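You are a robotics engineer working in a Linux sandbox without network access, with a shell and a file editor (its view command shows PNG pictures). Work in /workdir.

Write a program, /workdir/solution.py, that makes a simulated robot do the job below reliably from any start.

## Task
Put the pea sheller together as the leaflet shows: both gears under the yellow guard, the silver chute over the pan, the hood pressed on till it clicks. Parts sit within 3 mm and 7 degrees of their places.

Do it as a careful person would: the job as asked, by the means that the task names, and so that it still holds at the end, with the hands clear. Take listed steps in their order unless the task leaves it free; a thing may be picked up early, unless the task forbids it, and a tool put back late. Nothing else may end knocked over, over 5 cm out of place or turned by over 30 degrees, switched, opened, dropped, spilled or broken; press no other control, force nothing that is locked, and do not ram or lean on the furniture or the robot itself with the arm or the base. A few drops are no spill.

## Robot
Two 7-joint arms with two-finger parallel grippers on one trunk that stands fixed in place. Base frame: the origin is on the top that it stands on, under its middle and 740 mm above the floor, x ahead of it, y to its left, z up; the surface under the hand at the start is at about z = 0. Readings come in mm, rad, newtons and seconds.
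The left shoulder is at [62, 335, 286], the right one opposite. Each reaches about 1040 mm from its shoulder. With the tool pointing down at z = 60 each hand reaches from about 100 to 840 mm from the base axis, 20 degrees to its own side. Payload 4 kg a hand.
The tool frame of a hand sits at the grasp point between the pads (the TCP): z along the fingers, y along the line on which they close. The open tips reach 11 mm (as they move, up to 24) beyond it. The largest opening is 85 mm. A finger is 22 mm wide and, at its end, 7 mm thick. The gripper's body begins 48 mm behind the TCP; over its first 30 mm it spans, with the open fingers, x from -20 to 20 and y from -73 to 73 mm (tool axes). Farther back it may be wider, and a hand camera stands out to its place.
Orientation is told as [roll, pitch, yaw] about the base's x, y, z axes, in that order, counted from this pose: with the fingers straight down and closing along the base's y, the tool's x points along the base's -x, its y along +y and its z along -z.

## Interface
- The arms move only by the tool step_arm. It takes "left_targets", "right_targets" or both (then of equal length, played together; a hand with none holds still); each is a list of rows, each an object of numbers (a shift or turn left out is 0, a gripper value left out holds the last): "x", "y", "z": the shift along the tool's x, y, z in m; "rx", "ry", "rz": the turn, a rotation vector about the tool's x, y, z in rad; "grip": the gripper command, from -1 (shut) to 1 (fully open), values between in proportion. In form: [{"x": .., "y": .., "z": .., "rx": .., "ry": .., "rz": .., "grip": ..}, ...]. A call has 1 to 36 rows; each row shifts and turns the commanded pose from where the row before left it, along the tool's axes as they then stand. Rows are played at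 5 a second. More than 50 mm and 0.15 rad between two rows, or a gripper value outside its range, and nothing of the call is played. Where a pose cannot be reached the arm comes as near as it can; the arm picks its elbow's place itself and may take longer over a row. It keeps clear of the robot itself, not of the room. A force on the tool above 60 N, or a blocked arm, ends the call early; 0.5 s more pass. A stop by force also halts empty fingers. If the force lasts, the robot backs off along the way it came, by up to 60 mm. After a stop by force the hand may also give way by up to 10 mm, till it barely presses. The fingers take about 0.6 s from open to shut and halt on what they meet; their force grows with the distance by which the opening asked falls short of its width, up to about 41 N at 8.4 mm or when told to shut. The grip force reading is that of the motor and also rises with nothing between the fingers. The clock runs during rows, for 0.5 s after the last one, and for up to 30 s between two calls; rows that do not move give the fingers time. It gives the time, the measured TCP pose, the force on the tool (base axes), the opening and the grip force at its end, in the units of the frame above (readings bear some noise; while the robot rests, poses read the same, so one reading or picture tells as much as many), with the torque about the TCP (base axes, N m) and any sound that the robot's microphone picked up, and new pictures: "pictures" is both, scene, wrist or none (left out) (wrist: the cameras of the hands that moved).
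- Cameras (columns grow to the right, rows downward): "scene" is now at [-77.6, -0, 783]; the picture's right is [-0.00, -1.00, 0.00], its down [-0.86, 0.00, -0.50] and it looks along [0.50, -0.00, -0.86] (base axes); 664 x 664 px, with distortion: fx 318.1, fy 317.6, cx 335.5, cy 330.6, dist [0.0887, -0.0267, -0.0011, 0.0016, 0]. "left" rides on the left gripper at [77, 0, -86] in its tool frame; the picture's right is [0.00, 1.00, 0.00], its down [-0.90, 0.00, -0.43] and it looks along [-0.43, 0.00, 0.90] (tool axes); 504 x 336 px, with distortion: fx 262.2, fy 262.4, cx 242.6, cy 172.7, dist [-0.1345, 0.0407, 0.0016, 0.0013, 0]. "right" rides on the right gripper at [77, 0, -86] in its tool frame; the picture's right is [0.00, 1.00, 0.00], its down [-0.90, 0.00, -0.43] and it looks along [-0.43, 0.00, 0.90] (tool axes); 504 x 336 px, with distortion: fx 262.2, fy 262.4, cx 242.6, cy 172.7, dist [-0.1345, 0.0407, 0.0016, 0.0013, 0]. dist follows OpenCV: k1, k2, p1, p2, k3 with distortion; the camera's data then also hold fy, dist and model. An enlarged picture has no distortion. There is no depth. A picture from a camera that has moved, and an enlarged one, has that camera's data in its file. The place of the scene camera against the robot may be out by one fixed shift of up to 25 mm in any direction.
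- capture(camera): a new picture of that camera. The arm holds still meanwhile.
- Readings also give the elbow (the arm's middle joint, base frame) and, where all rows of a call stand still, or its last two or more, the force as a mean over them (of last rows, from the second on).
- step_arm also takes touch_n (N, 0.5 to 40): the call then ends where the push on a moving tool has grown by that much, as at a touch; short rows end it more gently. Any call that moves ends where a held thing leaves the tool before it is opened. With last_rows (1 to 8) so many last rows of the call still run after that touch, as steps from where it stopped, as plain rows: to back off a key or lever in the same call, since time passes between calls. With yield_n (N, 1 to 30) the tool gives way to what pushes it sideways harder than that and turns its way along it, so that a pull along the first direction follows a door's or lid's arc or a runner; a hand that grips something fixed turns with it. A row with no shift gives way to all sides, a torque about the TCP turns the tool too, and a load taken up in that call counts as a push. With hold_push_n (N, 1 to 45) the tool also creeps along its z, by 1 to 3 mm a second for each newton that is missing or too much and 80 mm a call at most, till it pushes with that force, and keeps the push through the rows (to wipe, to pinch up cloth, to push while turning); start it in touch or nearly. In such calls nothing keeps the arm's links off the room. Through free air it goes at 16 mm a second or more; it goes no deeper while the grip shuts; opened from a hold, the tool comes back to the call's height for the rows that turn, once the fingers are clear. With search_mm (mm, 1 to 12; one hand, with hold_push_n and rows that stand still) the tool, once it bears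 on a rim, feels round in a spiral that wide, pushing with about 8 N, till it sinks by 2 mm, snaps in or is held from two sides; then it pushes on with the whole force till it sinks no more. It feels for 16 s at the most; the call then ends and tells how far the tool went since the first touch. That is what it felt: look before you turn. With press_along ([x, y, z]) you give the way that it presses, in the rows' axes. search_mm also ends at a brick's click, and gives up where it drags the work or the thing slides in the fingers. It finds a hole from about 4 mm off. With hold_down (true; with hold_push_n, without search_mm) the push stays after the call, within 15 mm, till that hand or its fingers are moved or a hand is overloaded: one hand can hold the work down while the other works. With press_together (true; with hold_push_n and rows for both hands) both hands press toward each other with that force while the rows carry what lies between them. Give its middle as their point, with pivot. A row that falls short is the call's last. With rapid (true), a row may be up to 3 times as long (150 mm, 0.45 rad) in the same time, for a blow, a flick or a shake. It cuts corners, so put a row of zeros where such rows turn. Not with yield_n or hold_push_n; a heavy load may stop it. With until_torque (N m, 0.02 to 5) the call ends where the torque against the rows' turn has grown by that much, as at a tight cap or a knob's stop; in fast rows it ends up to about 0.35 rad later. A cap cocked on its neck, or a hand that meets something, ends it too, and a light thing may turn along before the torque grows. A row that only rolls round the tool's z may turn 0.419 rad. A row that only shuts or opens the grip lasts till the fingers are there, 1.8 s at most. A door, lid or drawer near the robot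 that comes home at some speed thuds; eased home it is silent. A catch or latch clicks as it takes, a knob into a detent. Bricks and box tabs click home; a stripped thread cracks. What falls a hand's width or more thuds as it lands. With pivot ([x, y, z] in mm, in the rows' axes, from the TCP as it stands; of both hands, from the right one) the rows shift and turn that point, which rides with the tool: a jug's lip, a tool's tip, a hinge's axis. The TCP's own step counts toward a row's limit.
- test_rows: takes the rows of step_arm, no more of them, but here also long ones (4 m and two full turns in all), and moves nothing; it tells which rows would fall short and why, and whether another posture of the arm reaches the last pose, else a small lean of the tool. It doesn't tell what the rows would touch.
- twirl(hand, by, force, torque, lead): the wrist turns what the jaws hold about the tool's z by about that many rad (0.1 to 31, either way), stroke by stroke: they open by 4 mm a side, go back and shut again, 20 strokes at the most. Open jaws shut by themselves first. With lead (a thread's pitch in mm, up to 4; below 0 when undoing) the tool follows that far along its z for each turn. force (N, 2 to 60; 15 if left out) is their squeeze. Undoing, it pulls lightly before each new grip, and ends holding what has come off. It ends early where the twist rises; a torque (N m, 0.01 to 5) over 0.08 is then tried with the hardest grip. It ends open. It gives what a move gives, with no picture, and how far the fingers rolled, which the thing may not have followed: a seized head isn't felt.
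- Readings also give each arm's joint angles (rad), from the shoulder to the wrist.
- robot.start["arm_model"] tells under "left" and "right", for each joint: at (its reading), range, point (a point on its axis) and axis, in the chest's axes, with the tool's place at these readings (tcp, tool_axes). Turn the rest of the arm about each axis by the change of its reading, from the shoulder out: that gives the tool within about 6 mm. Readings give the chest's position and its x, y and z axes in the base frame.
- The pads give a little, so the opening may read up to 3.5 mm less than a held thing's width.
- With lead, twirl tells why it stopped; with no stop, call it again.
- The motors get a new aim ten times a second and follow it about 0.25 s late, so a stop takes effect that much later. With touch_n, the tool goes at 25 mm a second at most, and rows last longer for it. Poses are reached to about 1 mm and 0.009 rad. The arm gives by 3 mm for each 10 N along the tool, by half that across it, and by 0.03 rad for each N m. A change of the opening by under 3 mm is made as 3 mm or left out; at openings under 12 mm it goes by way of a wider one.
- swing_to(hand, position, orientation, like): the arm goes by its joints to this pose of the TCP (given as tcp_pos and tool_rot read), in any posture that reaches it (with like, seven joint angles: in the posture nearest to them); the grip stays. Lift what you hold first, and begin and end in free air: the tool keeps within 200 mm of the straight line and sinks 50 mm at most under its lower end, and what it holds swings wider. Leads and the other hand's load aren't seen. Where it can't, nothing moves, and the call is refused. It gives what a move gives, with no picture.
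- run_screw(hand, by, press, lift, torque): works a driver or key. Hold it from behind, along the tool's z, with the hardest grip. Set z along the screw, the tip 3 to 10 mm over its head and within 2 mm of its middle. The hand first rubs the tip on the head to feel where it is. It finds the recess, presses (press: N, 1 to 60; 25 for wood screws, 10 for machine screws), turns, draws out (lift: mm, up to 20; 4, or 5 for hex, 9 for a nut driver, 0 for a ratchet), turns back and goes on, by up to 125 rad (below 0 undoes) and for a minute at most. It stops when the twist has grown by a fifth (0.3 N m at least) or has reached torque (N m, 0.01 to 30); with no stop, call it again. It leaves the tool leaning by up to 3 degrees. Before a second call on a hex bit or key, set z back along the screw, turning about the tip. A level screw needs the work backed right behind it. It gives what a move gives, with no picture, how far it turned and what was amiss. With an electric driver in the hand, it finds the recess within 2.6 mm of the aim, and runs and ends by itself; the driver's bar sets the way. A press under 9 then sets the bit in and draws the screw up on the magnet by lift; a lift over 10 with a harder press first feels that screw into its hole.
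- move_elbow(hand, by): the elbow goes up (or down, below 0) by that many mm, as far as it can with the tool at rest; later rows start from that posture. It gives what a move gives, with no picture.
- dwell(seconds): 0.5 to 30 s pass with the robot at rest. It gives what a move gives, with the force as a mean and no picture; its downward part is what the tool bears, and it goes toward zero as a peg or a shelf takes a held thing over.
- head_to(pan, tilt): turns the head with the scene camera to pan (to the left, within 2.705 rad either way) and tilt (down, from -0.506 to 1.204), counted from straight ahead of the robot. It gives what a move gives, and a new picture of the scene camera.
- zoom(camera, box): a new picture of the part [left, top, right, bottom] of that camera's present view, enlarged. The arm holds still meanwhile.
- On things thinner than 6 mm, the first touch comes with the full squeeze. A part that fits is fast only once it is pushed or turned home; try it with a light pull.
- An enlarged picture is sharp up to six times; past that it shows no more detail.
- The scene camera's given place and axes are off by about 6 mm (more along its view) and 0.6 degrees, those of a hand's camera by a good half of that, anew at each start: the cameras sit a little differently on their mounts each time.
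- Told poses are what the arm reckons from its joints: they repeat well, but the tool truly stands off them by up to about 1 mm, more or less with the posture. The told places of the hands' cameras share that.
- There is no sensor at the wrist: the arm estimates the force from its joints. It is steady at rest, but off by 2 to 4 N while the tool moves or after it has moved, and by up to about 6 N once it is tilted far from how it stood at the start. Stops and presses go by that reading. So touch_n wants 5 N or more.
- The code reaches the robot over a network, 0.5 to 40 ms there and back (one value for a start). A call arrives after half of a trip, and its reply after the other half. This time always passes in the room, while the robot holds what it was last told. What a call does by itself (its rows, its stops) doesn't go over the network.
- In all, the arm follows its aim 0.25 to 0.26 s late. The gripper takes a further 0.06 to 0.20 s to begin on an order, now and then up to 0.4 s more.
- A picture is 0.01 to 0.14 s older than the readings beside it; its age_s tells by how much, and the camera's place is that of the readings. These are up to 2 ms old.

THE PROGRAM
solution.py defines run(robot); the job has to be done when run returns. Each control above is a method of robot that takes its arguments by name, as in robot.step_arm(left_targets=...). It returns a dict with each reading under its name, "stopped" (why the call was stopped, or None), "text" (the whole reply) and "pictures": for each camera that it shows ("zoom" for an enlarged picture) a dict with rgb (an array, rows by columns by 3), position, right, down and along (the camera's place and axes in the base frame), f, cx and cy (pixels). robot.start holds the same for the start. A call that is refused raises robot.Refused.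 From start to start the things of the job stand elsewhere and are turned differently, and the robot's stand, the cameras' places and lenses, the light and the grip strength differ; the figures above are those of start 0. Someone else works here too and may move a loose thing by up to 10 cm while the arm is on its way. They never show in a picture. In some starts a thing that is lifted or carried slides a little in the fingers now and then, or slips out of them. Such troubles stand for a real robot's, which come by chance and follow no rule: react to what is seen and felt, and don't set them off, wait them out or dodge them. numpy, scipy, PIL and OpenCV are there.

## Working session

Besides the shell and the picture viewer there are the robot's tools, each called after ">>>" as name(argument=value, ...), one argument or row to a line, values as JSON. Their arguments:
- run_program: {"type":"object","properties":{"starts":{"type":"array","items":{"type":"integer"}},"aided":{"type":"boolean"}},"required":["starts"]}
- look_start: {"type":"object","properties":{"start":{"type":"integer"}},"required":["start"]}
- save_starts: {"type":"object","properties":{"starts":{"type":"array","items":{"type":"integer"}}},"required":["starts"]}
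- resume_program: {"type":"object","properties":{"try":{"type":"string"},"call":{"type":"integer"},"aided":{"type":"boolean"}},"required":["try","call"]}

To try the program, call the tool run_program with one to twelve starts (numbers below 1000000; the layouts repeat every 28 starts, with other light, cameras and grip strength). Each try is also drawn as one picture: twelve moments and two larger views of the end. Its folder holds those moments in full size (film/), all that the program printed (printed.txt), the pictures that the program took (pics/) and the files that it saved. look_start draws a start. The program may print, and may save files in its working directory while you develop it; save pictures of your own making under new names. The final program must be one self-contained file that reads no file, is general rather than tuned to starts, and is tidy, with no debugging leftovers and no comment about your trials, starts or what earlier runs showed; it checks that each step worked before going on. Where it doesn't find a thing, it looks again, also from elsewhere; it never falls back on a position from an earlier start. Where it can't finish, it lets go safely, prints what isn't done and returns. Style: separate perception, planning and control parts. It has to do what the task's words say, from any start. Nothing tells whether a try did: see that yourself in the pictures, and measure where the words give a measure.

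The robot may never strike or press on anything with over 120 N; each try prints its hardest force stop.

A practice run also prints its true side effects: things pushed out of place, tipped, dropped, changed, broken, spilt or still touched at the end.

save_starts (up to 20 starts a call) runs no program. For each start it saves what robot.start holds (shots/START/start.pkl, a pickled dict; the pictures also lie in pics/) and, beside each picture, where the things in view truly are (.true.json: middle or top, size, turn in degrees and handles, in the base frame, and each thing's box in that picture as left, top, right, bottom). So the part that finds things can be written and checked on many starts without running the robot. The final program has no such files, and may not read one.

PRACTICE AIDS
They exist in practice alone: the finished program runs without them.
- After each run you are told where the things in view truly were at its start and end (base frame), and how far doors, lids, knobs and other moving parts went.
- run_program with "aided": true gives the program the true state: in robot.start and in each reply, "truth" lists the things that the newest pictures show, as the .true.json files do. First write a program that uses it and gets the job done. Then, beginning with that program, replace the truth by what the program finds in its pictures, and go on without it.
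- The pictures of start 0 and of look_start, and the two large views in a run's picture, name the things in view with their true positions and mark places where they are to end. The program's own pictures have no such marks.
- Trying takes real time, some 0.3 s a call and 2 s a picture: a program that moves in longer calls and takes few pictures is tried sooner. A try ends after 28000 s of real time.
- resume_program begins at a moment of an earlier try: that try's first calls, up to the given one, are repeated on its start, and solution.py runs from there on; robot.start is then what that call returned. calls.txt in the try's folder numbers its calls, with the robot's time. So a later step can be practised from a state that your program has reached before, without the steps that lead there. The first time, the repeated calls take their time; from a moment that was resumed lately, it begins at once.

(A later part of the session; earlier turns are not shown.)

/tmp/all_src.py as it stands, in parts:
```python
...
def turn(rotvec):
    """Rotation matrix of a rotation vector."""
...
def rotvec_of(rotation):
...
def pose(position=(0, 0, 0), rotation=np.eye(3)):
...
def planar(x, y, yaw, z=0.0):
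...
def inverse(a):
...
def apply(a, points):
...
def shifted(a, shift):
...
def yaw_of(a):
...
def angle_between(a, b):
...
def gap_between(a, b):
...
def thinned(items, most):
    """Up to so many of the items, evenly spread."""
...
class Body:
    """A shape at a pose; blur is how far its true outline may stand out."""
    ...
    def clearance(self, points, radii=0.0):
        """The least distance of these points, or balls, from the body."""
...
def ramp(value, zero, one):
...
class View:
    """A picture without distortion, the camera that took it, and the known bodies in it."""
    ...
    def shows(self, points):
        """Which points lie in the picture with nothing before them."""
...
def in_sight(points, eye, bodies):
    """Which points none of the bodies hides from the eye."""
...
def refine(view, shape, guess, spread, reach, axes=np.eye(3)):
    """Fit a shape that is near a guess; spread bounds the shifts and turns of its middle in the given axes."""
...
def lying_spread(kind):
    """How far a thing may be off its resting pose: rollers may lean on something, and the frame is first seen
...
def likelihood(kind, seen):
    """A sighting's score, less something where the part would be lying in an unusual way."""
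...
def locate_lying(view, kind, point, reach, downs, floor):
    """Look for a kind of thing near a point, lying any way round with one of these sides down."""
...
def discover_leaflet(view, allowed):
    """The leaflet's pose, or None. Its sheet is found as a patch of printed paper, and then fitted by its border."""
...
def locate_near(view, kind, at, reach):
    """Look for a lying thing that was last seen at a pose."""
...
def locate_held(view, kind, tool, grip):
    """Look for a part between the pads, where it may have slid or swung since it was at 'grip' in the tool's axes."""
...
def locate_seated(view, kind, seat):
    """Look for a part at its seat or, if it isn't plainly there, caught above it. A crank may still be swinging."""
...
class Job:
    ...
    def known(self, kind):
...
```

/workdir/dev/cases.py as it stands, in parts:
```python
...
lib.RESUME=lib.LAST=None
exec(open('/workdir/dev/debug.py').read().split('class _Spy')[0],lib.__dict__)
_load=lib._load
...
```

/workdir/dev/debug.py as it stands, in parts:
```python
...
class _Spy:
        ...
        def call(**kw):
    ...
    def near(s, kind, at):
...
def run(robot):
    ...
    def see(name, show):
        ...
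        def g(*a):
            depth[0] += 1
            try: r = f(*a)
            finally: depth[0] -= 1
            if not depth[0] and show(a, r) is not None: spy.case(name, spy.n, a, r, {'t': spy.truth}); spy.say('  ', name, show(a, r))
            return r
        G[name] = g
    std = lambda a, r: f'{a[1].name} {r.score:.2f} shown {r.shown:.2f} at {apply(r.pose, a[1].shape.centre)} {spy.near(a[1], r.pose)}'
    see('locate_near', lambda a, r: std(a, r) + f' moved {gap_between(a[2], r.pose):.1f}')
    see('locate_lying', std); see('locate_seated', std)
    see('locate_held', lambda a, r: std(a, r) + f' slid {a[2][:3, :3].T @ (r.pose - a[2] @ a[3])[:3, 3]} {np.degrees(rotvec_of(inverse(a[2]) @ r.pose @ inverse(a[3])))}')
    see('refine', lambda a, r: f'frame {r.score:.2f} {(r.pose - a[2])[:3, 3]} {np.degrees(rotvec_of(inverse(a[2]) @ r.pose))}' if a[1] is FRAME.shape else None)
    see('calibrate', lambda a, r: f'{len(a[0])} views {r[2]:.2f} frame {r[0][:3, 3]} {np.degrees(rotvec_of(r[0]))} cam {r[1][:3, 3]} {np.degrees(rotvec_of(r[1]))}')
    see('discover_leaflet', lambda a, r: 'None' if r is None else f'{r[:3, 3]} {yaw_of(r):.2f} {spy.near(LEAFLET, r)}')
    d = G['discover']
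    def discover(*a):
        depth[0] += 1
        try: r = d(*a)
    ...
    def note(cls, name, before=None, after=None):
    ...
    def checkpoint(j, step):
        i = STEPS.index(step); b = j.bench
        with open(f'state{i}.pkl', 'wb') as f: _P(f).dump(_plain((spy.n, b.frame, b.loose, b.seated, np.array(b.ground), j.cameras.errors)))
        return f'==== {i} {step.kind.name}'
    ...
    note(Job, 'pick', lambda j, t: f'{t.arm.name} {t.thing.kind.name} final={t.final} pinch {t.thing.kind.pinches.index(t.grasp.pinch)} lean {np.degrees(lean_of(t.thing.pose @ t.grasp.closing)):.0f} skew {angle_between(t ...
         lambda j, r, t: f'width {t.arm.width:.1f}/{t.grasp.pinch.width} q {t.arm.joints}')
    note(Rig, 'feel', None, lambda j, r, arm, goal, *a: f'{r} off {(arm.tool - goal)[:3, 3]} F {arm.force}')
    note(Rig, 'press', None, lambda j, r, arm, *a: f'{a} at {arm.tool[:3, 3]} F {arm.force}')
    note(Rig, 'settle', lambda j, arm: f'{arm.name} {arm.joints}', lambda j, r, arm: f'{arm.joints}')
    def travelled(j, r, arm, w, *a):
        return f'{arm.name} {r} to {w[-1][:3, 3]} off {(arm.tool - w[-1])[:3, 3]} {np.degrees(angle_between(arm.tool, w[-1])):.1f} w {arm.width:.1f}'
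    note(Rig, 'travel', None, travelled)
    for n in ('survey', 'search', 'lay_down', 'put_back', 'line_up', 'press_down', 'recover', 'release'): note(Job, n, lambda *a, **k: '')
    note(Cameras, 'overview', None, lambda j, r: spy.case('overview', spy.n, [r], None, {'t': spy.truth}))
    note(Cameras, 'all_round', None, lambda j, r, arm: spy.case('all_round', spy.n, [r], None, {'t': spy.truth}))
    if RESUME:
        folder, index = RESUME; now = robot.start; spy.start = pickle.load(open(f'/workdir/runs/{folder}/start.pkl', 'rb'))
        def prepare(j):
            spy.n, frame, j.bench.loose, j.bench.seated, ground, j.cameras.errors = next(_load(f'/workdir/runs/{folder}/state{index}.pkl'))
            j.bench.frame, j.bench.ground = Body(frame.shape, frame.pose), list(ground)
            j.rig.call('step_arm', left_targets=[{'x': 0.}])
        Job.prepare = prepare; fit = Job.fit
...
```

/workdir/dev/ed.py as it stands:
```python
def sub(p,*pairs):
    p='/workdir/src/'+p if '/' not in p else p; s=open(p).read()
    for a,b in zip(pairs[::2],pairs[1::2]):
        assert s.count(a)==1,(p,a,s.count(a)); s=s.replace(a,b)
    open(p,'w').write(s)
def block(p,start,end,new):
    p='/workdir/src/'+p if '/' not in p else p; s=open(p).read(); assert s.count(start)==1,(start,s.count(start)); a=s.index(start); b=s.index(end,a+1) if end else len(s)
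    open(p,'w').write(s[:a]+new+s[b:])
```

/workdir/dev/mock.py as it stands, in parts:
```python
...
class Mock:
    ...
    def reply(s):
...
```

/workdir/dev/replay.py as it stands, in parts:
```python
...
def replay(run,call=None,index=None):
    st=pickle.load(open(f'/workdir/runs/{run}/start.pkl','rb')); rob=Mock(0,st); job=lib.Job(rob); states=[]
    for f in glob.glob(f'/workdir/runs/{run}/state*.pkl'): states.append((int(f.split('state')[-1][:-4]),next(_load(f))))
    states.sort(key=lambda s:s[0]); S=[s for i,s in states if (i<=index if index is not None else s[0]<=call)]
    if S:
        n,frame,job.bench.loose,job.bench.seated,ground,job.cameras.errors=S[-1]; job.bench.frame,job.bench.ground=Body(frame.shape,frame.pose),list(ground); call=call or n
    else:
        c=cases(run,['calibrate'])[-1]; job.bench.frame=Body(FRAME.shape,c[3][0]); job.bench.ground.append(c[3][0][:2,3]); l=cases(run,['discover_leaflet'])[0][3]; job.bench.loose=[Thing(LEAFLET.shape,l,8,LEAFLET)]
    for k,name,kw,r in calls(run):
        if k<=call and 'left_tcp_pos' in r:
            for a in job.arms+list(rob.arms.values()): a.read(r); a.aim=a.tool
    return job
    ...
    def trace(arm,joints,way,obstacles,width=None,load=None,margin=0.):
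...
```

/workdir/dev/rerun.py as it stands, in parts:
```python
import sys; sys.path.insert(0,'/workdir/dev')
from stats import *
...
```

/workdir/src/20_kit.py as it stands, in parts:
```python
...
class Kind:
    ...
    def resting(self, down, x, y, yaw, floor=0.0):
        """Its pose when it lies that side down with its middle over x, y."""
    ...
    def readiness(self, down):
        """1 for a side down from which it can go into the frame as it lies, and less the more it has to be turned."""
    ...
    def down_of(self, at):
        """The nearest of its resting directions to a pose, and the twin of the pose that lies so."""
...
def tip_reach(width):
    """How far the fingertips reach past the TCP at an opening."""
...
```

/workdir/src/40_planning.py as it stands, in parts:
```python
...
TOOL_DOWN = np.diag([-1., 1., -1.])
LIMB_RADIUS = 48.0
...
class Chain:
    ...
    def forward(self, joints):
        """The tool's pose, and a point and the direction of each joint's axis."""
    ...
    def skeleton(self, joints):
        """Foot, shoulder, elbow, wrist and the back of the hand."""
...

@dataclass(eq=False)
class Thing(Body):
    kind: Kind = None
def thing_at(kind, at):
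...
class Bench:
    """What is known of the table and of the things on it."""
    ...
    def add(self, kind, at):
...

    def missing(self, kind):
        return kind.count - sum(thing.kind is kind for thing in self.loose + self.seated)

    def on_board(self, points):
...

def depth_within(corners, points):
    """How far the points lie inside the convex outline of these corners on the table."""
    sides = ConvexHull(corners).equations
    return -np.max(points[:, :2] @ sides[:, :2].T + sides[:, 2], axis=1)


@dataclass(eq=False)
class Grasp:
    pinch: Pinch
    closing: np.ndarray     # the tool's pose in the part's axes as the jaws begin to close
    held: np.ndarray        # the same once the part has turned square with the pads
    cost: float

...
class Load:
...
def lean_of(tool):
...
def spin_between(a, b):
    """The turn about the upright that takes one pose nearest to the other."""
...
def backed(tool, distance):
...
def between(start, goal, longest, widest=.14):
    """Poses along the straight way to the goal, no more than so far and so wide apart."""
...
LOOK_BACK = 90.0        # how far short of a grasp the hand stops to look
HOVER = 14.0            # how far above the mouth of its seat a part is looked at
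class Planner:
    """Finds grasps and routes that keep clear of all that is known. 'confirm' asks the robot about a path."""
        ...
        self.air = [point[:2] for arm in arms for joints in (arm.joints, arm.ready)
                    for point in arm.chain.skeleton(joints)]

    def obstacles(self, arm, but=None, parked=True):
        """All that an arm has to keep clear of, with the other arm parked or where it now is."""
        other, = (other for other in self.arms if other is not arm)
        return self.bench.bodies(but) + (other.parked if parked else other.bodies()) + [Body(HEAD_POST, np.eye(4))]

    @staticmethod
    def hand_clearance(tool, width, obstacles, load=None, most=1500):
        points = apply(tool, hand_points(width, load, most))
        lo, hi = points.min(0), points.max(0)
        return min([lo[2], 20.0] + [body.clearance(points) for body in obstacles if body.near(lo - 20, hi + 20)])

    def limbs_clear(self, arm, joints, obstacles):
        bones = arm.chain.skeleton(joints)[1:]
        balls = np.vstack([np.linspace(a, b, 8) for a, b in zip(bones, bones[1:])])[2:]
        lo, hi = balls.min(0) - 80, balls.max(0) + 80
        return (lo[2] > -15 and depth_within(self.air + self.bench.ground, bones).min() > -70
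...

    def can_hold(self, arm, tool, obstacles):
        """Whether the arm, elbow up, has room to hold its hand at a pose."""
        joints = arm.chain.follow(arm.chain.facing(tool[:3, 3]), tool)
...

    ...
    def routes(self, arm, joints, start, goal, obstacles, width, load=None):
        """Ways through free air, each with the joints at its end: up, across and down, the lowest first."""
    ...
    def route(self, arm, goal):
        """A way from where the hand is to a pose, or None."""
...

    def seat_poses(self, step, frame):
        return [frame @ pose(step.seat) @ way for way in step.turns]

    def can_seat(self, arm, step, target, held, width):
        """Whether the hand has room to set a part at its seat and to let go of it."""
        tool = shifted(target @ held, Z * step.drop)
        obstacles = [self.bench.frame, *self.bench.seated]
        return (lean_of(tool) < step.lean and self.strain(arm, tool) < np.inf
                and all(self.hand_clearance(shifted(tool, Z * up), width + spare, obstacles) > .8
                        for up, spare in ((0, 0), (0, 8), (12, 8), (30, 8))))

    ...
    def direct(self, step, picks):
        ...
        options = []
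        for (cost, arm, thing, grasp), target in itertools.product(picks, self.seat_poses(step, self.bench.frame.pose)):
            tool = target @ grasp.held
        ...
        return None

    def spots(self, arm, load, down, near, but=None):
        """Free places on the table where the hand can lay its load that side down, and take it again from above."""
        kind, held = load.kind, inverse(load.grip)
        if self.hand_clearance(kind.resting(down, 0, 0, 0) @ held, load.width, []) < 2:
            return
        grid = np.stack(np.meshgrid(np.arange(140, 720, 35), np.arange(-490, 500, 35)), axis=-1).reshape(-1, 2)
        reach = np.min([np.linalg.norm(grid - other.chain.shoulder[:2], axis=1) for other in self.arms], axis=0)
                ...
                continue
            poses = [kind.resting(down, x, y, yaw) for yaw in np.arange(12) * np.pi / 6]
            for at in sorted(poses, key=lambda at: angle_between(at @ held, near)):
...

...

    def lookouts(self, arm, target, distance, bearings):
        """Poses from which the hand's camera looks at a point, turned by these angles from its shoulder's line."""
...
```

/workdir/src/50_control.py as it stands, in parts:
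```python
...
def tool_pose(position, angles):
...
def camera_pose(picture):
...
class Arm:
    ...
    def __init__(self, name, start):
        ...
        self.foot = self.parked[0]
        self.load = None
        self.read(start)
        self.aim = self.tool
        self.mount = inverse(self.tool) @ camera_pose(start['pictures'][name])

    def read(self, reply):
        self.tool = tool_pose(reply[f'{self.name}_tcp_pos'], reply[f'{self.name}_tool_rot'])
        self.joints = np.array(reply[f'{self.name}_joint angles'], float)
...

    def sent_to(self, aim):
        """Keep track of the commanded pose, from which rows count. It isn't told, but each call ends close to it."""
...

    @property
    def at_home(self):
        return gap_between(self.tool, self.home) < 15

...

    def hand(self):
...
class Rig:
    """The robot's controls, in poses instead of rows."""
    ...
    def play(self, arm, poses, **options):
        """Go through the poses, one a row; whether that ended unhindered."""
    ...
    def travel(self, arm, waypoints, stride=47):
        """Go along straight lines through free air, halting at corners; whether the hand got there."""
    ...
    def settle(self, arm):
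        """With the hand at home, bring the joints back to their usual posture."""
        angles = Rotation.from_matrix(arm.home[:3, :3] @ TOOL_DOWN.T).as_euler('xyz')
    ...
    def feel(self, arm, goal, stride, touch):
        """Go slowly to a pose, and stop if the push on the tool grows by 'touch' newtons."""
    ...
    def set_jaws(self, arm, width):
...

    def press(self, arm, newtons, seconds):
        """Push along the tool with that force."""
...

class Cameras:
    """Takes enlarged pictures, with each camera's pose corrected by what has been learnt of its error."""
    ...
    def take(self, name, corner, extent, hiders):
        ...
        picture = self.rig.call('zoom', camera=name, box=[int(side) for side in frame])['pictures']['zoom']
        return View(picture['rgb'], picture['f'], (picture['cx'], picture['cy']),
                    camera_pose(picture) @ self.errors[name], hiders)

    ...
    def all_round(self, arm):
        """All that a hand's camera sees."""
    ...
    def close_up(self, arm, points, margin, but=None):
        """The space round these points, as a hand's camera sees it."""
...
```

```bash
cd /workdir && python - <<'E'
import sys; sys.path.insert(0,'dev')
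from ed import *
# ---- planning
block('40_planning.py','def depth_within','@dataclass(eq=False)\nclass Grasp','''def depth_within(corners, points):
    """How far the points lie inside the convex outline of these corners on the table."""
    sides = convex_sides(tuple(map(tuple, corners)))
    return -np.max(points[:, :2] @ sides[:, :2].T + sides[:, 2], axis=1)


@functools.lru_cache(8)
def convex_sides(corners):
    return ConvexHull(corners).equations


''')
block('40_planning.py','    def limbs_clear','    def can_hold','''    def overhang(self, bones):
        """How far an arm sticks out of the space that is known to be free of walls."""
        return -depth_within(self.air + self.bench.ground, bones).min()

    def limbs_clear(self, arm, joints, obstacles):
        bones = arm.chain.skeleton(joints)[1:]
        balls = np.vstack([np.linspace(a, b, 8) for a, b in zip(bones, bones[1:])])[2:]
        lo, hi = balls.min(0) - 80, balls.max(0) + 80
        overhang = self.overhang(bones)
        return (lo[2] > -15 and (overhang < 70 or overhang < self.overhang(arm.chain.skeleton(arm.joints)) + 10)
                and all(body.clearance(balls, LIMB_RADIUS) > 8 for body in obstacles if body.near(lo, hi)))

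''')
sub('40_planning.py','''    @staticmethod
    def strain''','''    def way_out(self, arm):
        """A straight way to where the joints can swing freely back to their usual posture, or None."""
        obstacles = self.obstacles(arm, parked=False)
        for rise, share in itertools.product((220, 140, 70, 0), (0, .3)):
            up = shifted(arm.tool, Z * rise)
            path = [up, shifted(up, (arm.home - up)[:3, 3] * share)]
            joints = self.trace(arm, arm.joints, [arm.tool] + path, obstacles)
            if joints is not None and self.confirm(arm, path) and all(
                    self.limbs_clear(arm, posture, obstacles)
                    and self.hand_clearance(arm.chain.forward(posture)[0], arm.width, obstacles, arm.load, 150) > 15
                    for posture in np.linspace(joints, arm.ready, 25)):
                return path
        return None

    @staticmethod
    def strain''',
'''    def can_seat(self, arm, step, target, held, width):
        """Whether the hand has room to set a part at its seat and to let go of it."""
        tool = shifted(target @ held, Z * step.drop)
        obstacles = [self.bench.frame, *self.bench.seated]
        return (lean_of(tool) < step.lean and self.strain(arm, tool) < np.inf
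''','''    def can_seat(self, arm, step, target, held, width):
        """Whether the hand has room to set a part at its seat and to let go of it."""
        tool = shifted(target @ held, Z * step.drop)
        obstacles = [self.bench.frame, *self.bench.seated]
        return (self.strain(arm, tool) < np.inf
''',
'''    def seat_poses(self, step, frame):
        return [frame @ pose(step.seat) @ way for way in step.turns]
''','''    def seat_poses(self, step):
        return [self.bench.frame.pose @ pose(step.seat) @ way for way in step.turns]
''','self.seat_poses(step, self.bench.frame.pose)','self.seat_poses(step)',
'''    def spots(self, arm, load, down, near, but=None):
        """Free places on the table where the hand can lay its load that side down, and take it again from above."""
        kind, held = load.kind, inverse(load.grip)
        if self.hand_clearance(kind.resting(down, 0, 0, 0) @ held, load.width, []) < 2:
            return
''','''    def spots(self, arm, load, down, near, but=None, drop=0.0):
        """Free places on the table where the hand can lay its load that side down, letting it fall by no more
        than 'drop', and take it again from above."""
        kind, held = load.kind, inverse(load.grip)
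        height = max(0, 2 - self.hand_clearance(kind.resting(down, 0, 0, 0) @ held, load.width, []))
        if height > drop:
            return
''','poses = [kind.resting(down, x, y, yaw) for','poses = [kind.resting(down, x, y, yaw, height) for')
block('40_planning.py','    def lookouts',None,'''    @staticmethod
    def lookouts(arm, target, distance, bearings):
        """Poses from which the hand's camera looks at a point, turned by these angles from its shoulder's line."""
        toward = np.arctan2(*(target - arm.chain.shoulder)[1::-1])
        for bearing, tilt in bearings:
            tool = pose(rotation=turn(Z * (toward + bearing * arm.chain.side)) @ TOOL_DOWN @ turn(Y * tilt))
            yield shifted(tool, target - apply(tool @ arm.mount, distance * Z))
''')
# ---- control
sub('50_control.py','''        self.load = None
        self.read(start)''','''        self.load = None
        self.bias = np.zeros(3)     # from where the joints say that the tool is, to where it is
        self.read(start)''',
'''        self.tool = tool_pose(reply[f'{self.name}_tcp_pos'], reply''','''        self.tool = tool_pose(self.bias + reply[f'{self.name}_tcp_pos'], reply''',
'''    @property
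    def at_home''','''    def correct(self, shift):
        """From now on, take the tool to be that far across the table from where it was thought to be."""
        shift = shift * (1, 1, 0)
        self.bias, self.tool, self.aim = self.bias + shift, shifted(self.tool, shift), shifted(self.aim, shift)

    @property
    def at_home''',
'''"""With the hand at home, bring the joints back to their usual posture."""''','''"""Swing the joints back to their usual posture, with the hand at home."""''')
block('50_control.py','    def press(','class Cameras','''    def probe(self, arm):
        """With a part caught on a rim, feel round in a spiral until it sinks."""
        self.call('step_arm', **{f'{arm.name}_targets': [{'z': 0.0}] * 5}, hold_push_n=12, search_mm=4,
                  press_along=(-arm.tool[2, :3]).tolist())
        arm.sent_to(arm.tool)

    def press(self, arm, newtons):
        """Push along the tool with that force. The arm gives, so the commanded pose then lies well past the tool."""
        self.call('step_arm', **{f'{arm.name}_targets': [{'z': 0.0}] * 12}, hold_push_n=newtons)
        arm.sent_to(arm.tool)

    def heard_click(self):
        return 'click' in self.heard or 'snap' in self.heard


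''')
sub('50_control.py','''        return View(picture['rgb'], picture['f'], (picture['cx'], picture['cy']),
                    camera_pose(picture) @ self.errors[name], hiders)''','''        bias = sum(arm.bias for arm in self.rig.arms if arm.name == name)
        return View(picture['rgb'], picture['f'], (picture['cx'], picture['cy']),
                    shifted(camera_pose(picture), bias) @ self.errors[name], hiders)''')
E
cat > src/60_job.py <<'E'


# =============================================================================================
# The job
# =============================================================================================

class Setback(Exception):
    """Something went wrong that another attempt may mend."""


class Stuck(Exception):
    """The job can't go on."""


class Mover:
    """Takes the hands from place to place, and notices when that fails."""

    def __init__(self, rig, planner):
        self.rig, self.planner = rig, planner

    @staticmethod
    def check_load(arm):
        if arm.load and arm.width < arm.load.width - 4.2:
            name, arm.load = arm.load.kind.name, None
            raise Setback(f'the {name} slipped out of the fingers')

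    def follow(self, arm, path, stride=47):
        arrived = self.rig.travel(arm, path, stride)
        self.check_load(arm)
        if not arrived:
            raise Setback(f'the {arm.name} hand fell short of where it was sent')

    def try_going(self, arm, goals):
        """Go to the first of these poses to which there is a way; that pose, or None."""
        for goal in goals:
            path = self.planner.route(arm, goal)
            if path:
                self.follow(arm, path)
                return goal
        return None

    def go(self, arm, *goals):
        """Go to one of these poses, if need be by way of home; that pose."""
        goal = self.try_going(arm, goals)
        if goal is None and not arm.at_home:
            self.park(arm)
            goal = self.try_going(arm, goals)
        if goal is None:
            raise Setback(f'the {arm.name} hand has no clear way')
        return goal

    def park(self, arm):
        if arm.at_home:
            return
        path = self.planner.route(arm, arm.home) or self.planner.way_out(arm)
        if not path:
            raise Setback(f'the {arm.name} hand has no clear way home')
        self.follow(arm, path)
        if not arm.at_home or np.abs(arm.joints - arm.ready).max() > .6:
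            self.rig.settle(arm)
            self.check_load(arm)

    def clear_way_for(self, arm):
        for other in self.rig.arms:
            if other is not arm:
                self.park(other)


class Scout:
    """Finds out where things are, and keeps the bench's record of them true."""

    def __init__(self, mover, cameras, bench):
        self.mover, self.planner, self.arms = mover, mover.planner, mover.rig.arms
        self.cameras, self.bench = cameras, bench
        self.calibrated = []
        self.mirages = []       # the kind and the place of each sighting that a closer look disproved

    def in_reach(self, points):
        reach = np.min([np.linalg.norm(points[:, :2] - arm.chain.shoulder[:2], axis=1) for arm in self.arms], axis=0)
        return (reach < 1080) & (points[:, 0] > -80)

    def overview(self):
        for arm in self.arms:
            self.mover.park(arm)
        return self.cameras.overview()

    def first_views(self):
        """The table as the head sees it, and then as each hand does from high above."""
        yield self.overview()
        for arm in self.arms:
            self.mover.clear_way_for(arm)
            ahead = np.array([450, .3 * arm.chain.shoulder[1], 0])
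            if self.mover.try_going(arm, self.planner.lookouts(arm, ahead, 520, [(1.6, 0), (.4, 0)])) is not None:
                yield self.cameras.all_round(arm)

    def find_frame(self):
        for view in self.first_views():
            self.find_leaflet(view)
            for at in discover(view, FRAME, 1, self.in_reach, FRAME.downs):
                self.bench.frame = Body(FRAME.shape, planar(*at[:2, 3], yaw_of(at)))
                self.bench.ground += list(apply(self.bench.frame.pose, FRAME.shape.prisms[0].verts)[:, :2])
                return True
        raise Setback('the frame is not in sight')

    def find_leaflet(self, view):
        at = discover_leaflet(view, self.in_reach)
        if at is not None:
            self.bench.loose = [thing for thing in self.bench.loose if thing.kind is not LEAFLET]
            self.bench.loose.append(Thing(LEAFLET.shape, planar(*at[:2, 3], yaw_of(at)), 8, LEAFLET))

    def calibrate(self, arm):
        """Look at the frame from all sides, to learn where it is and how the hand's camera sits on its mount."""
        frame, views = self.bench.frame, []
        self.mover.clear_way_for(arm)
        for bearing, tilt in ((.5, 0), (1.6, .3), (2.7, -.2), (3.8, .1)):
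            bearings = itertools.product((bearing, bearing - .35, bearing + .35), (tilt, tilt - .3, tilt + .3))
            if self.mover.try_going(arm, self.planner.lookouts(arm, apply(frame.pose, 75 * Z), 290, bearings)) is None:
                continue
            views.append(self.cameras.close_up(arm, [apply(frame.pose, 70 * Z)], 135, but=frame))
            if not self.calibrated and len(views) == 1:
                seen = locate_near(views[0], FRAME, frame.pose, 50)
                if seen.score < SURE:
                    views.clear()
                    continue
                correction = planar(*seen.pose[:2, 3], yaw_of(seen.pose)) @ inverse(frame.pose)
                for body in self.bench.bodies():
                    body.pose = correction @ body.pose
        spread = (2, 2, .3, .002, .002, .003) if self.calibrated else (6, 6, .3, .002, .002, .03)
        at, error, score = calibrate(views, frame.pose, spread) if len(views) > 1 else (None, None, 0)
        if score < SURE:
            raise Setback(f"the {arm.name} hand's camera could not be checked against the frame")
        self.cameras.errors[arm.name] = self.cameras.errors[arm.name] @ error
        if not self.calibrated:
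            frame.pose = at
        arm.correct((frame.pose - at)[:3, 3])
        self.calibrated.append(arm)
        return True

    def correct_overview(self, view):
        """Correct the scene camera's pose by where it shows the frame."""
        frame = self.bench.frame.pose
        view.hiders += self.bench.seated
        seen = locate_near(view, FRAME, frame, 50)
        if seen.score > SURE - .15:
            error = inverse(view.camera) @ frame @ inverse(seen.pose) @ view.camera
            self.cameras.errors['scene'] = self.cameras.errors['scene'] @ error
            view.camera = view.camera @ error
        view.hiders.append(Body(FRAME.shape, frame, 2))

    def take_stock(self, view):
        """Check the known things against a view, and look in it for those that are missing."""
        view.hiders += self.bench.known(LEAFLET)
        for kind in (REST, *PARTS):
            for thing in self.bench.known(kind):
                seen = refine(view, kind.shape, thing.pose, lying_spread(kind), 3)
                if seen.shown > .6 and seen.score < SURE - .08:
                    self.bench.loose.remove(thing)
                else:
                    view.hiders.append(Body(kind.shape, thing.pose, 4))
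            self.look_for(view, kind, [down for down in kind.downs if kind.readiness(down) > .99])

    def look_for(self, view, kind, downs, floor=0.0):
        def allowed(points):
            fooled = sum(np.linalg.norm(points[:, :2] - spot[:2], axis=1) < 25
                         for other, spot in self.mirages if other is kind)
            return (fooled < 2) & self.in_reach(points) & (self.bench.on_board(points) == (floor > 0))
        if self.bench.missing(kind) > 0:
            for at in discover(view, kind, self.bench.missing(kind), allowed, downs, floor):
                self.bench.add(kind, at)

    def survey(self):
        view = self.overview()
        self.correct_overview(view)
        self.find_leaflet(view)
        self.take_stock(view)
        return view

    def search(self, view, kinds, looks):
        """Find the missing parts of these kinds, lying in any way: in an overview, and then with the hands'
        cameras, hidden places first."""
        grid = np.stack(np.meshgrid(np.arange(0, 1060, 30.), np.arange(-600, 500, 30.), 20.), axis=-1).reshape(-1, 3)
        grid = grid[self.in_reach(grid) & (depth_within(self.bench.ground, grid) > -110)]
        grid = grid[[min(body.clearance(point[None]) for body in view.hiders) > 0 for point in grid]]
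        need = np.where(view.shows(grid), .1, 1)
        for looks_left in range(looks, -1, -1):
            for kind, floor in itertools.product(kinds, (0, BOARD_TOP)):
                self.look_for(view, kind, kind.downs, floor)
            if not looks_left or not any(self.bench.missing(kind) for kind in kinds):
                return
            arm, seen = self.go_looking(grid, need)
            need[seen] *= .15
            view = self.cameras.all_round(arm)
            view.hiders += [self.bench.frame, *self.bench.seated]
            self.take_stock(view)

    def go_looking(self, grid, need):
        """Take a hand to where it sees the most of the points that need a look; the arm, and those points."""
        options, bodies = [], self.bench.bodies() + [Body(HEAD_POST, np.eye(4))] + [arm.foot for arm in self.arms]
        for arm, target in itertools.product(self.arms, thinned(grid[need > .5 * need.max()], 12)):
            for tool in self.planner.lookouts(arm, target, 330, [(.4, 0), (1.6, 0), (3.1, 0), (3.1, .6)]):
                local = apply(inverse(tool @ arm.mount), grid)
                seen = np.all(np.abs(local[:, :2]) < local[:, 2:] * (.75, .45), axis=1) & (local[:, 2] < 520)
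                if self.planner.strain(arm, tool) < np.inf and seen.any():
                    seen[seen] = in_sight(grid[seen], apply(tool, arm.mount[:3, 3]), bodies)
                    options.append((need[seen].sum(), arm, tool, seen))
        for _, arm, tool, seen in sorted(options, key=lambda option: -option[0]):
            self.mover.clear_way_for(arm)
            if self.mover.try_going(arm, [tool]) is not None:
                return arm, seen
        raise Setback('there is nowhere left to look from')

    def look_closely(self, arm, thing):
        """Find a thing exactly, from a hand that stands before it."""
        kind = thing.kind
        view = self.cameras.close_up(arm, apply(thing.pose, kind.shape.verts), 24, but=thing)
        seen = locate_near(view, kind, thing.pose, 20)
        if seen.score < SURE + .08 or likelihood(kind, seen) < seen.score:
            other = locate_lying(view, kind, thing.centre, 24, kind.downs, BOARD_TOP * self.bench.on_board(thing.centre))
            seen = max(seen, other, key=lambda sighting: likelihood(kind, sighting))
        if seen.score < SURE:
            self.bench.loose.remove(thing)
            self.mirages.append((kind, thing.centre))
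            raise Setback(f'the {kind.name} is not where it was seen')
        thing.pose = seen.pose

    def check_grip(self, arm, also=()):
        """See how the part sits in the fingers; the view in which that was seen, with some other points."""
        load = arm.load
        view = self.cameras.close_up(arm, np.vstack([apply(arm.held().pose, load.kind.shape.verts), *also]), 14)
        seen = locate_held(view, load.kind, arm.tool, load.grip)
        if seen.score < SURE - .1:
            raise Setback(f'the {load.kind.name} is not seen in the fingers')
        load.grip = inverse(arm.tool) @ seen.pose
        view.hiders.append(arm.held())
        return view

    def check_aim(self, arm, step):
        """See the held part and its seat in one picture, and correct the arm's reckoning by it."""
        frame = self.bench.frame
        seat = apply(frame.pose, step.seat)
        view = self.check_grip(arm, [seat + 45 * way for way in (X, -X, Y, -Y)])
        view.hiders.remove(frame)
        seen = refine(view, FRAME.shape, frame.pose, (1.5, 1.5, .4, .002, .002, .003), 2.6)
        if seen.shown > .1 and seen.score > SURE * ramp(seen.shown, .05, .3):
            arm.correct(seat - apply(seen.pose, step.seat))

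    def seat_shows(self, arm, step):
        """Whether a hand's camera shows a step's part in its seat. One that is caught above counts as loose again."""
        seat = self.bench.frame.pose @ pose(step.seat)
        view = self.cameras.close_up(arm, apply(seat, step.kind.shape.verts), 20)
        seen = locate_seated(view, step.kind, seat)
        middle = step.kind.shape.middle
        if seen.score > SURE - .08 and np.linalg.norm(apply(seen.pose, middle) - apply(seat, middle)) < 4.5:
            self.bench.seated.append(thing_at(step.kind, seat))
            return True
        if seen.score > SURE + .15:
            self.bench.add(step.kind, seen.pose)
        return False

    def inspect_seat(self, arm, step):
        """The same, from where the seat shows best."""
        seat = self.bench.frame.pose @ pose(step.seat)
        self.bench.loose = [thing for thing in self.bench.loose if thing.kind is not step.kind
                            or np.linalg.norm((thing.pose - seat)[:2, 3]) > 10]
        points, bodies = apply(seat, thinned(step.kind.shape.points, 150)), self.bench.bodies()
        tools = self.planner.lookouts(arm, points.mean(0), 230, itertools.product(np.arange(8) * np.pi / 4, (0, .35)))
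        self.mover.clear_way_for(arm)
        self.mover.go(arm, *sorted(
            tools, key=lambda tool: -in_sight(points, apply(tool, arm.mount[:3, 3]), bodies).sum()))
        return self.seat_shows(arm, step)


class Job:
    """Handles the parts, step by step."""

    def __init__(self, robot):
        self.rig = Rig(robot)
        self.arms = self.rig.arms
        self.bench = Bench([arm.chain.shoulder for arm in self.arms])
        self.planner = Planner(self.arms, self.bench, self.rig.reaches)
        self.mover = Mover(self.rig, self.planner)
        self.scout = Scout(self.mover, Cameras(self.rig, self.bench), self.bench)
        self.over_seat = None       # the arm that last took a part to the frame, until that part is accounted for

    def approach(self, step):
        """Bring a hand before a part and find it exactly; how to go on from there."""
        things = self.bench.known(step.kind)
        things = [thing for thing in things if self.bench.on_board(thing.centre)] or things
        for _ in range(4):
            transfer = self.planner.transfer(step, things)
            if transfer is None:
                raise Setback(f'there is no way to take the {step.kind.name}')
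            arm, things = transfer.arm, [transfer.thing]
            self.mover.clear_way_for(arm)
            self.rig.open_to(arm, transfer.opening)
            self.mover.follow(arm, transfer.path)
            self.scout.look_closely(arm, transfer.thing)
            transfer = self.planner.transfer(step, things)
            if transfer and transfer.arm is arm and len(transfer.path) == 1:
                return transfer
        raise Setback(f'the {step.kind.name} could not be come at')

    def pick(self, transfer):
        arm, thing, grasp = transfer.arm, transfer.thing, transfer.grasp
        tool, width = thing.pose @ grasp.closing, grasp.pinch.width
        self.rig.open_to(arm, transfer.opening)
        self.mover.follow(arm, [backed(tool, LOOK_BACK - 15)], 30)
        if not self.rig.feel(arm, tool, 5, 8):
            self.rig.travel(arm, [backed(tool, LOOK_BACK)], 15)
            raise Setback(f'the fingers touched something at the {thing.kind.name}')
        self.rig.set_jaws(arm, width - thing.kind.squeeze)
        if not width - 4 < arm.width < width + 2.5:
            self.rig.set_jaws(arm, transfer.opening)
            self.rig.travel(arm, [backed(tool, LOOK_BACK)], 15)
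            raise Setback(f'the fingers did not close on the {thing.kind.name}')
        self.bench.loose.remove(thing)
        arm.load = Load(thing.kind, inverse(grasp.held), width)
        self.mover.follow(arm, [shifted(arm.tool, 25 * Z)], 10)

    def release(self, arm, spare, rise):
        """Open by that much and go straight up."""
        self.rig.set_jaws(arm, arm.load.width + spare)
        arm.load = None
        self.rig.travel(arm, [shifted(arm.tool, 15 * Z), shifted(arm.tool, rise * Z)], 20)

    def lay_down(self, arm, spot):
        kind = arm.load.kind
        self.mover.go(arm, shifted(spot @ inverse(arm.load.grip), 25 * Z))
        with contextlib.suppress(Setback):
            self.scout.check_grip(arm)
        tool = spot @ inverse(arm.load.grip)
        if angle_between(tool, arm.tool) < .5 and self.planner.hand_clearance(tool, arm.load.width, []) > 1:
            self.mover.follow(arm, [shifted(tool, 15 * Z)], 20)
        lowest = min(apply(arm.held().pose, kind.shape.verts)[:, 2].min() + 1,
                     apply(arm.tool, arm.hand().shape.verts)[:, 2].min() - 1)
        self.rig.feel(arm, shifted(arm.tool, -Z * lowest), 3, 7)
        self.mover.check_load(arm)
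        self.release(arm, 20, 60)
        self.bench.add(kind, shifted(spot, -Z * apply(spot, kind.shape.verts)[:, 2].min()))

    def put_back(self, arm):
        """Lay down what the hand holds, wherever there is room."""
        load = arm.load
        down, at = load.kind.down_of(arm.held().pose)
        load.grip = inverse(arm.tool) @ at
        for _ in range(2):
            for spot in itertools.islice(self.planner.spots(arm, load, down, arm.tool, drop=20), 0, 90, 3):
                if self.planner.route(arm, shifted(spot @ inverse(load.grip), 25 * Z)):
                    return self.lay_down(arm, spot)
            self.mover.park(arm)
        raise Setback(f'there is no room to lay the {load.kind.name} down')

    def line_up(self, arm, step):
        """Hold the part right over its seat; the tool's pose when the part is seated."""
        hover = Z * (step.mouth + HOVER - step.seat[2])
        for _ in range(5):
            self.scout.check_aim(arm, step)
            held = inverse(arm.load.grip)
            target = min(self.planner.seat_poses(step), key=lambda at: angle_between(at @ held, arm.tool))
            if step.kind in (CRANK, PLAIN):
                roll = rotvec_of((target @ held)[:3, :3] @ arm.tool[:3, :3].T) @ target[:3, 0]
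                target = target @ pose(rotation=turn(-X * roll))
            tool = target @ held
            if not self.planner.can_seat(arm, step, target, held, arm.load.width):
                raise Setback(f'the {step.kind.name} sits badly in the fingers')
            if gap_between(shifted(tool, hover), arm.tool) < 5 and angle_between(tool, arm.tool) < .07:
                return tool
            self.mover.go(arm, shifted(tool, hover))
        raise Setback(f"the {step.kind.name} won't keep still in the fingers")

    def lower(self, arm, step, tool):
        """Lower the part by feel; whether it got down to its seat."""
        def short():
            self.mover.check_load(arm)
            return arm.tool[2, 3] - tool[2, 3] - step.drop > 2.5
        self.rig.feel(arm, shifted(tool, Z * (step.drop or -1)), 3.5, 11)
        for _ in range(2):
            if short() and not step.drop:
                self.rig.probe(arm)
        return not short()

    def insert(self, arm, step, target):
        depth = step.mouth - step.seat[2]
        self.over_seat = arm
        self.mover.go(arm, shifted(target @ inverse(arm.load.grip), Z * (depth + HOVER)))
        for offset in ((0, 0), (0, 0), (1.2, 0), (-1.2, 0)):
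            tool = shifted(self.line_up(arm, step), self.bench.frame.pose[:3, :2] @ offset)
            self.mover.follow(arm, [shifted(tool, Z * (depth + 4))], 8)
            if self.lower(arm, step, tool):
                return self.release(arm, 8, max(depth + 35, 60))
            self.mover.follow(arm, [shifted(arm.tool, Z * (depth + HOVER - (arm.tool - tool)[2, 3]))], 10)
        raise Setback(f"the {step.kind.name} doesn't go down into its seat")

    def press_home(self, arm, step):
        """Press on the hood's handle with shut fingertips, harder and harder, until it clicks."""
        top = apply(self.bench.frame.pose, step.seat + Z * (HOOD.shape.hi[2] + tip_reach(0)))
        tools = [pose(top + 25 * Z, self.bench.frame.pose[:3, :3] @ turn(Z * k * np.pi / 2) @ TOOL_DOWN) for k in range(4)]
        self.rig.set_jaws(arm, 0)
        above = self.mover.go(arm, *sorted(tools, key=lambda tool: abs(spin_between(arm.tool, tool))))
        self.rig.feel(arm, shifted(above, -28 * Z), 3, 6)
        if abs(arm.tool[2, 3] - top[2]) < 4:
            for newtons in (15, 25, 35, 45):
                if not self.rig.heard_click():
                    self.rig.press(arm, newtons)
            if not self.rig.heard_click():
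                self.rig.play(arm, between(arm.aim, shifted(arm.aim, -4.5 * Z), 1))
        self.rig.travel(arm, [shifted(arm.tool, 85 * Z)], 15)
        self.rig.set_jaws(arm, 50)
        if not self.rig.heard_click():
            self.bench.loose.append(self.bench.seated.pop())
            raise Setback('the hood did not click')

    def attempt(self, step):
        """Make one move toward doing a step; whether the step is then done."""
        arm, self.over_seat = self.over_seat, None
        if not (arm and self.bench.missing(step.kind) and self.scout.inspect_seat(arm, step)):
            if self.bench.missing(step.kind):
                self.scout.search(self.scout.survey(), [step.kind], 10)
            if not self.bench.known(step.kind):
                raise Setback(f'no {step.kind.name} is to be found')
            transfer = self.approach(step)
            arm = transfer.arm
            self.pick(transfer)
            if not transfer.final:
                self.lay_down(arm, transfer.target)
                return False
            self.rig.heard = ''
            self.insert(arm, step, transfer.target)
            if not (self.scout.seat_shows(arm, step) or self.scout.inspect_seat(arm, step)):
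                raise Setback(f'the {step.kind.name} is not seen in its seat')
            self.over_seat = None
        if step.kind is HOOD and not self.rig.heard_click():
            self.press_home(arm, step)
        return True

    def recover(self):
        for arm in self.arms:
            if arm.load:
                self.put_back(arm)
        if self.scout.calibrated:
            self.scout.survey()

    def persist(self, tries, action, *arguments):
        """Repeat an action until it says that it is done, recovering from setbacks."""
        trouble = None
        for _ in range(tries):
            try:
                if trouble:
                    self.recover()
                trouble = None
                if action(*arguments):
                    return
            except Setback as setback:
                print(f'Setback: {setback}.')
                trouble = setback
        raise Stuck(trouble or 'it takes too many moves')

    def prepare(self):
        self.persist(2, self.scout.find_frame)
        for arm in self.arms:
            self.persist(3, self.scout.calibrate, arm)
        with contextlib.suppress(Setback):
            self.scout.search(self.scout.survey(), PARTS, 4)

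    def fit(self, step):
        self.persist(10, self.attempt, step)

    def wind_up(self):
        """Lay down whatever is still held, and take the hands away."""
        for arm in sorted(self.arms, key=lambda arm: arm.at_home):
            for _ in range(3):
                with contextlib.suppress(Setback):
                    if arm.load:
                        self.put_back(arm)
                    self.mover.park(arm)


def run(robot):
    job, steps = Job(robot), list(STEPS)
    try:
        job.prepare()
        while steps:
            job.fit(steps[0])
            steps.pop(0)
    except Stuck as trouble:
        print(f'Stopped, as {trouble}. Not in place:', ', '.join(step.kind.name for step in steps))
    job.wind_up()
    if not steps:
        print('The pea sheller is put together, and its hood has clicked.')
E
python - <<'E'
import sys; sys.path.insert(0,'/workdir/dev')
from ed import *
sub('40_planning.py','''    def missing(self, kind):''','''    def known(self, kind):
        return [thing for thing in self.loose if thing.kind is kind]

    def missing(self, kind):''')
sub('50_control.py','''    def probe(''','''    def open_to(self, arm, width):
        if abs(arm.width - width) > 3:
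            self.set_jaws(arm, width)

    def probe(''')
sub('/workdir/dev/debug.py',"np.array(b.ground), j.cameras.errors)))","np.array(b.ground), dict(j.scout.cameras.errors, bias=[a.bias for a in j.arms]))))",
"""    for n in ('survey', 'search', 'lay_down', 'put_back', 'line_up', 'press_down', 'recover', 'release'): note(Job, n, lambda *a, **k: '')
""","""    for n in ('lay_down', 'put_back', 'press_home', 'recover', 'release'): note(Job, n, lambda *a, **k: '')
    for n in ('survey', 'search', 'inspect_seat'): note(Scout, n, lambda *a, **k: '')
    note(Rig, 'probe', None, lambda j, r, arm: f'at {arm.tool[:3, 3]}')
    note(Planner, 'way_out', None, lambda j, r, arm: f'{r is not None} {arm.joints}')
""",
"j.bench.seated, ground, j.cameras.errors = next","j.bench.seated, ground, j.scout.cameras.errors = next",
"            j.rig.call('step_arm', left_targets=[{'x': 0.}])","""            j.scout.calibrated = list(j.arms)
            for a, b in zip(j.arms, j.scout.cameras.errors.pop('bias', np.zeros((2, 3)))): a.correct(b)
            j.rig.call('step_arm', left_targets=[{'x': 0.}])""",
"""std(a, r) + f' moved {gap_between(a[2], r.pose):.1f}')
    see('locate_lying', std); see('locate_seated', std)""","""std(a, r) + f' moved {gap_between(a[2], r.pose):.1f}')
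    see('locate_lying', std); see('locate_seated', lambda a, r: std(a, r) + f' off {apply(r.pose, a[1].shape.middle) - apply(a[2], a[1].shape.middle)}')""")
sub('/workdir/dev/replay.py',"ground,job.cameras.errors=S[-1];","ground,job.scout.cameras.errors=S[-1]; [a.correct(b) for a,b in zip(job.arms,job.scout.cameras.errors.pop('bias',np.zeros((2,3))))];",
"job.bench.ground.append(c[3][0][:2,3]);","job.bench.ground+=list(apply(c[3][0],FRAME.shape.prisms[0].verts)[:,:2]);")
E
cat > /tmp/t.py <<'E'
import sys; sys.path.insert(0,'/workdir/dev')
from replay import *
for run in ('011_start21','011_start14','011_start13','011_start1'):
  job=replay(run,call=8); frame=job.bench.frame
  for arm in job.arms:
    for a in job.arms: a.joints=a.ready.copy(); a.tool=a.aim=a.home; a._bodies=None
    out=[]
    for bearing, tilt in ((.5, 0), (1.6, .3), (2.7, -.2), (3.8, .1)):
        B=list(itertools.product((bearing, bearing - .35, bearing + .35), (tilt, tilt - .3, tilt + .3))); t0=time.time()
        for b,l in zip(B,job.planner.lookouts(arm, apply(frame.pose, 75 * Z), 290, B)):
            r=next(job.planner.routes(arm,arm.joints,arm.tool,l,job.planner.obstacles(arm),85),None)
            if r: arm.joints,arm.tool=r[1],l; out.append('%.2f,%.1f q7 %.1f'%(*b,r[1][6])); break
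        else: out.append('none %.1fs'%(time.time()-t0))
    print(run,arm.name,out)
E
python /tmp/t.py
```

```text
011_start21 left ['0.50,0.0 q7 2.4', '1.60,0.3 q7 1.7', '2.70,0.1 q7 0.5', '3.80,0.1 q7 -0.5']
011_start21 right ['0.50,0.0 q7 2.5', '1.60,0.3 q7 1.7', '2.70,-0.2 q7 0.4', '3.80,0.1 q7 -0.5']
011_start14 left ['0.50,0.0 q7 2.4', '1.60,0.3 q7 1.7', '2.70,0.1 q7 0.5', '3.80,0.1 q7 -0.5']
011_start14 right ['0.50,0.0 q7 2.5', '1.60,0.3 q7 1.7', '2.70,-0.2 q7 0.4', '3.80,0.1 q7 -0.5']
011_start13 left ['0.50,0.0 q7 2.4', '1.60,0.3 q7 1.7', '2.70,-0.2 q7 0.4', '3.80,0.1 q7 -0.5']
011_start13 right ['0.50,0.0 q7 2.5', '1.60,0.3 q7 1.8', '2.70,-0.2 q7 0.4', '3.80,0.1 q7 -0.5']
011_start1 left ['0.50,0.0 q7 2.4', '1.60,0.3 q7 1.7', '2.70,0.1 q7 0.5', '3.80,0.1 q7 -0.5']
011_start1 right ['0.50,0.0 q7 2.5', '1.60,0.3 q7 1.8', '2.70,-0.2 q7 0.4', '3.80,0.1 q7 -0.5']
```

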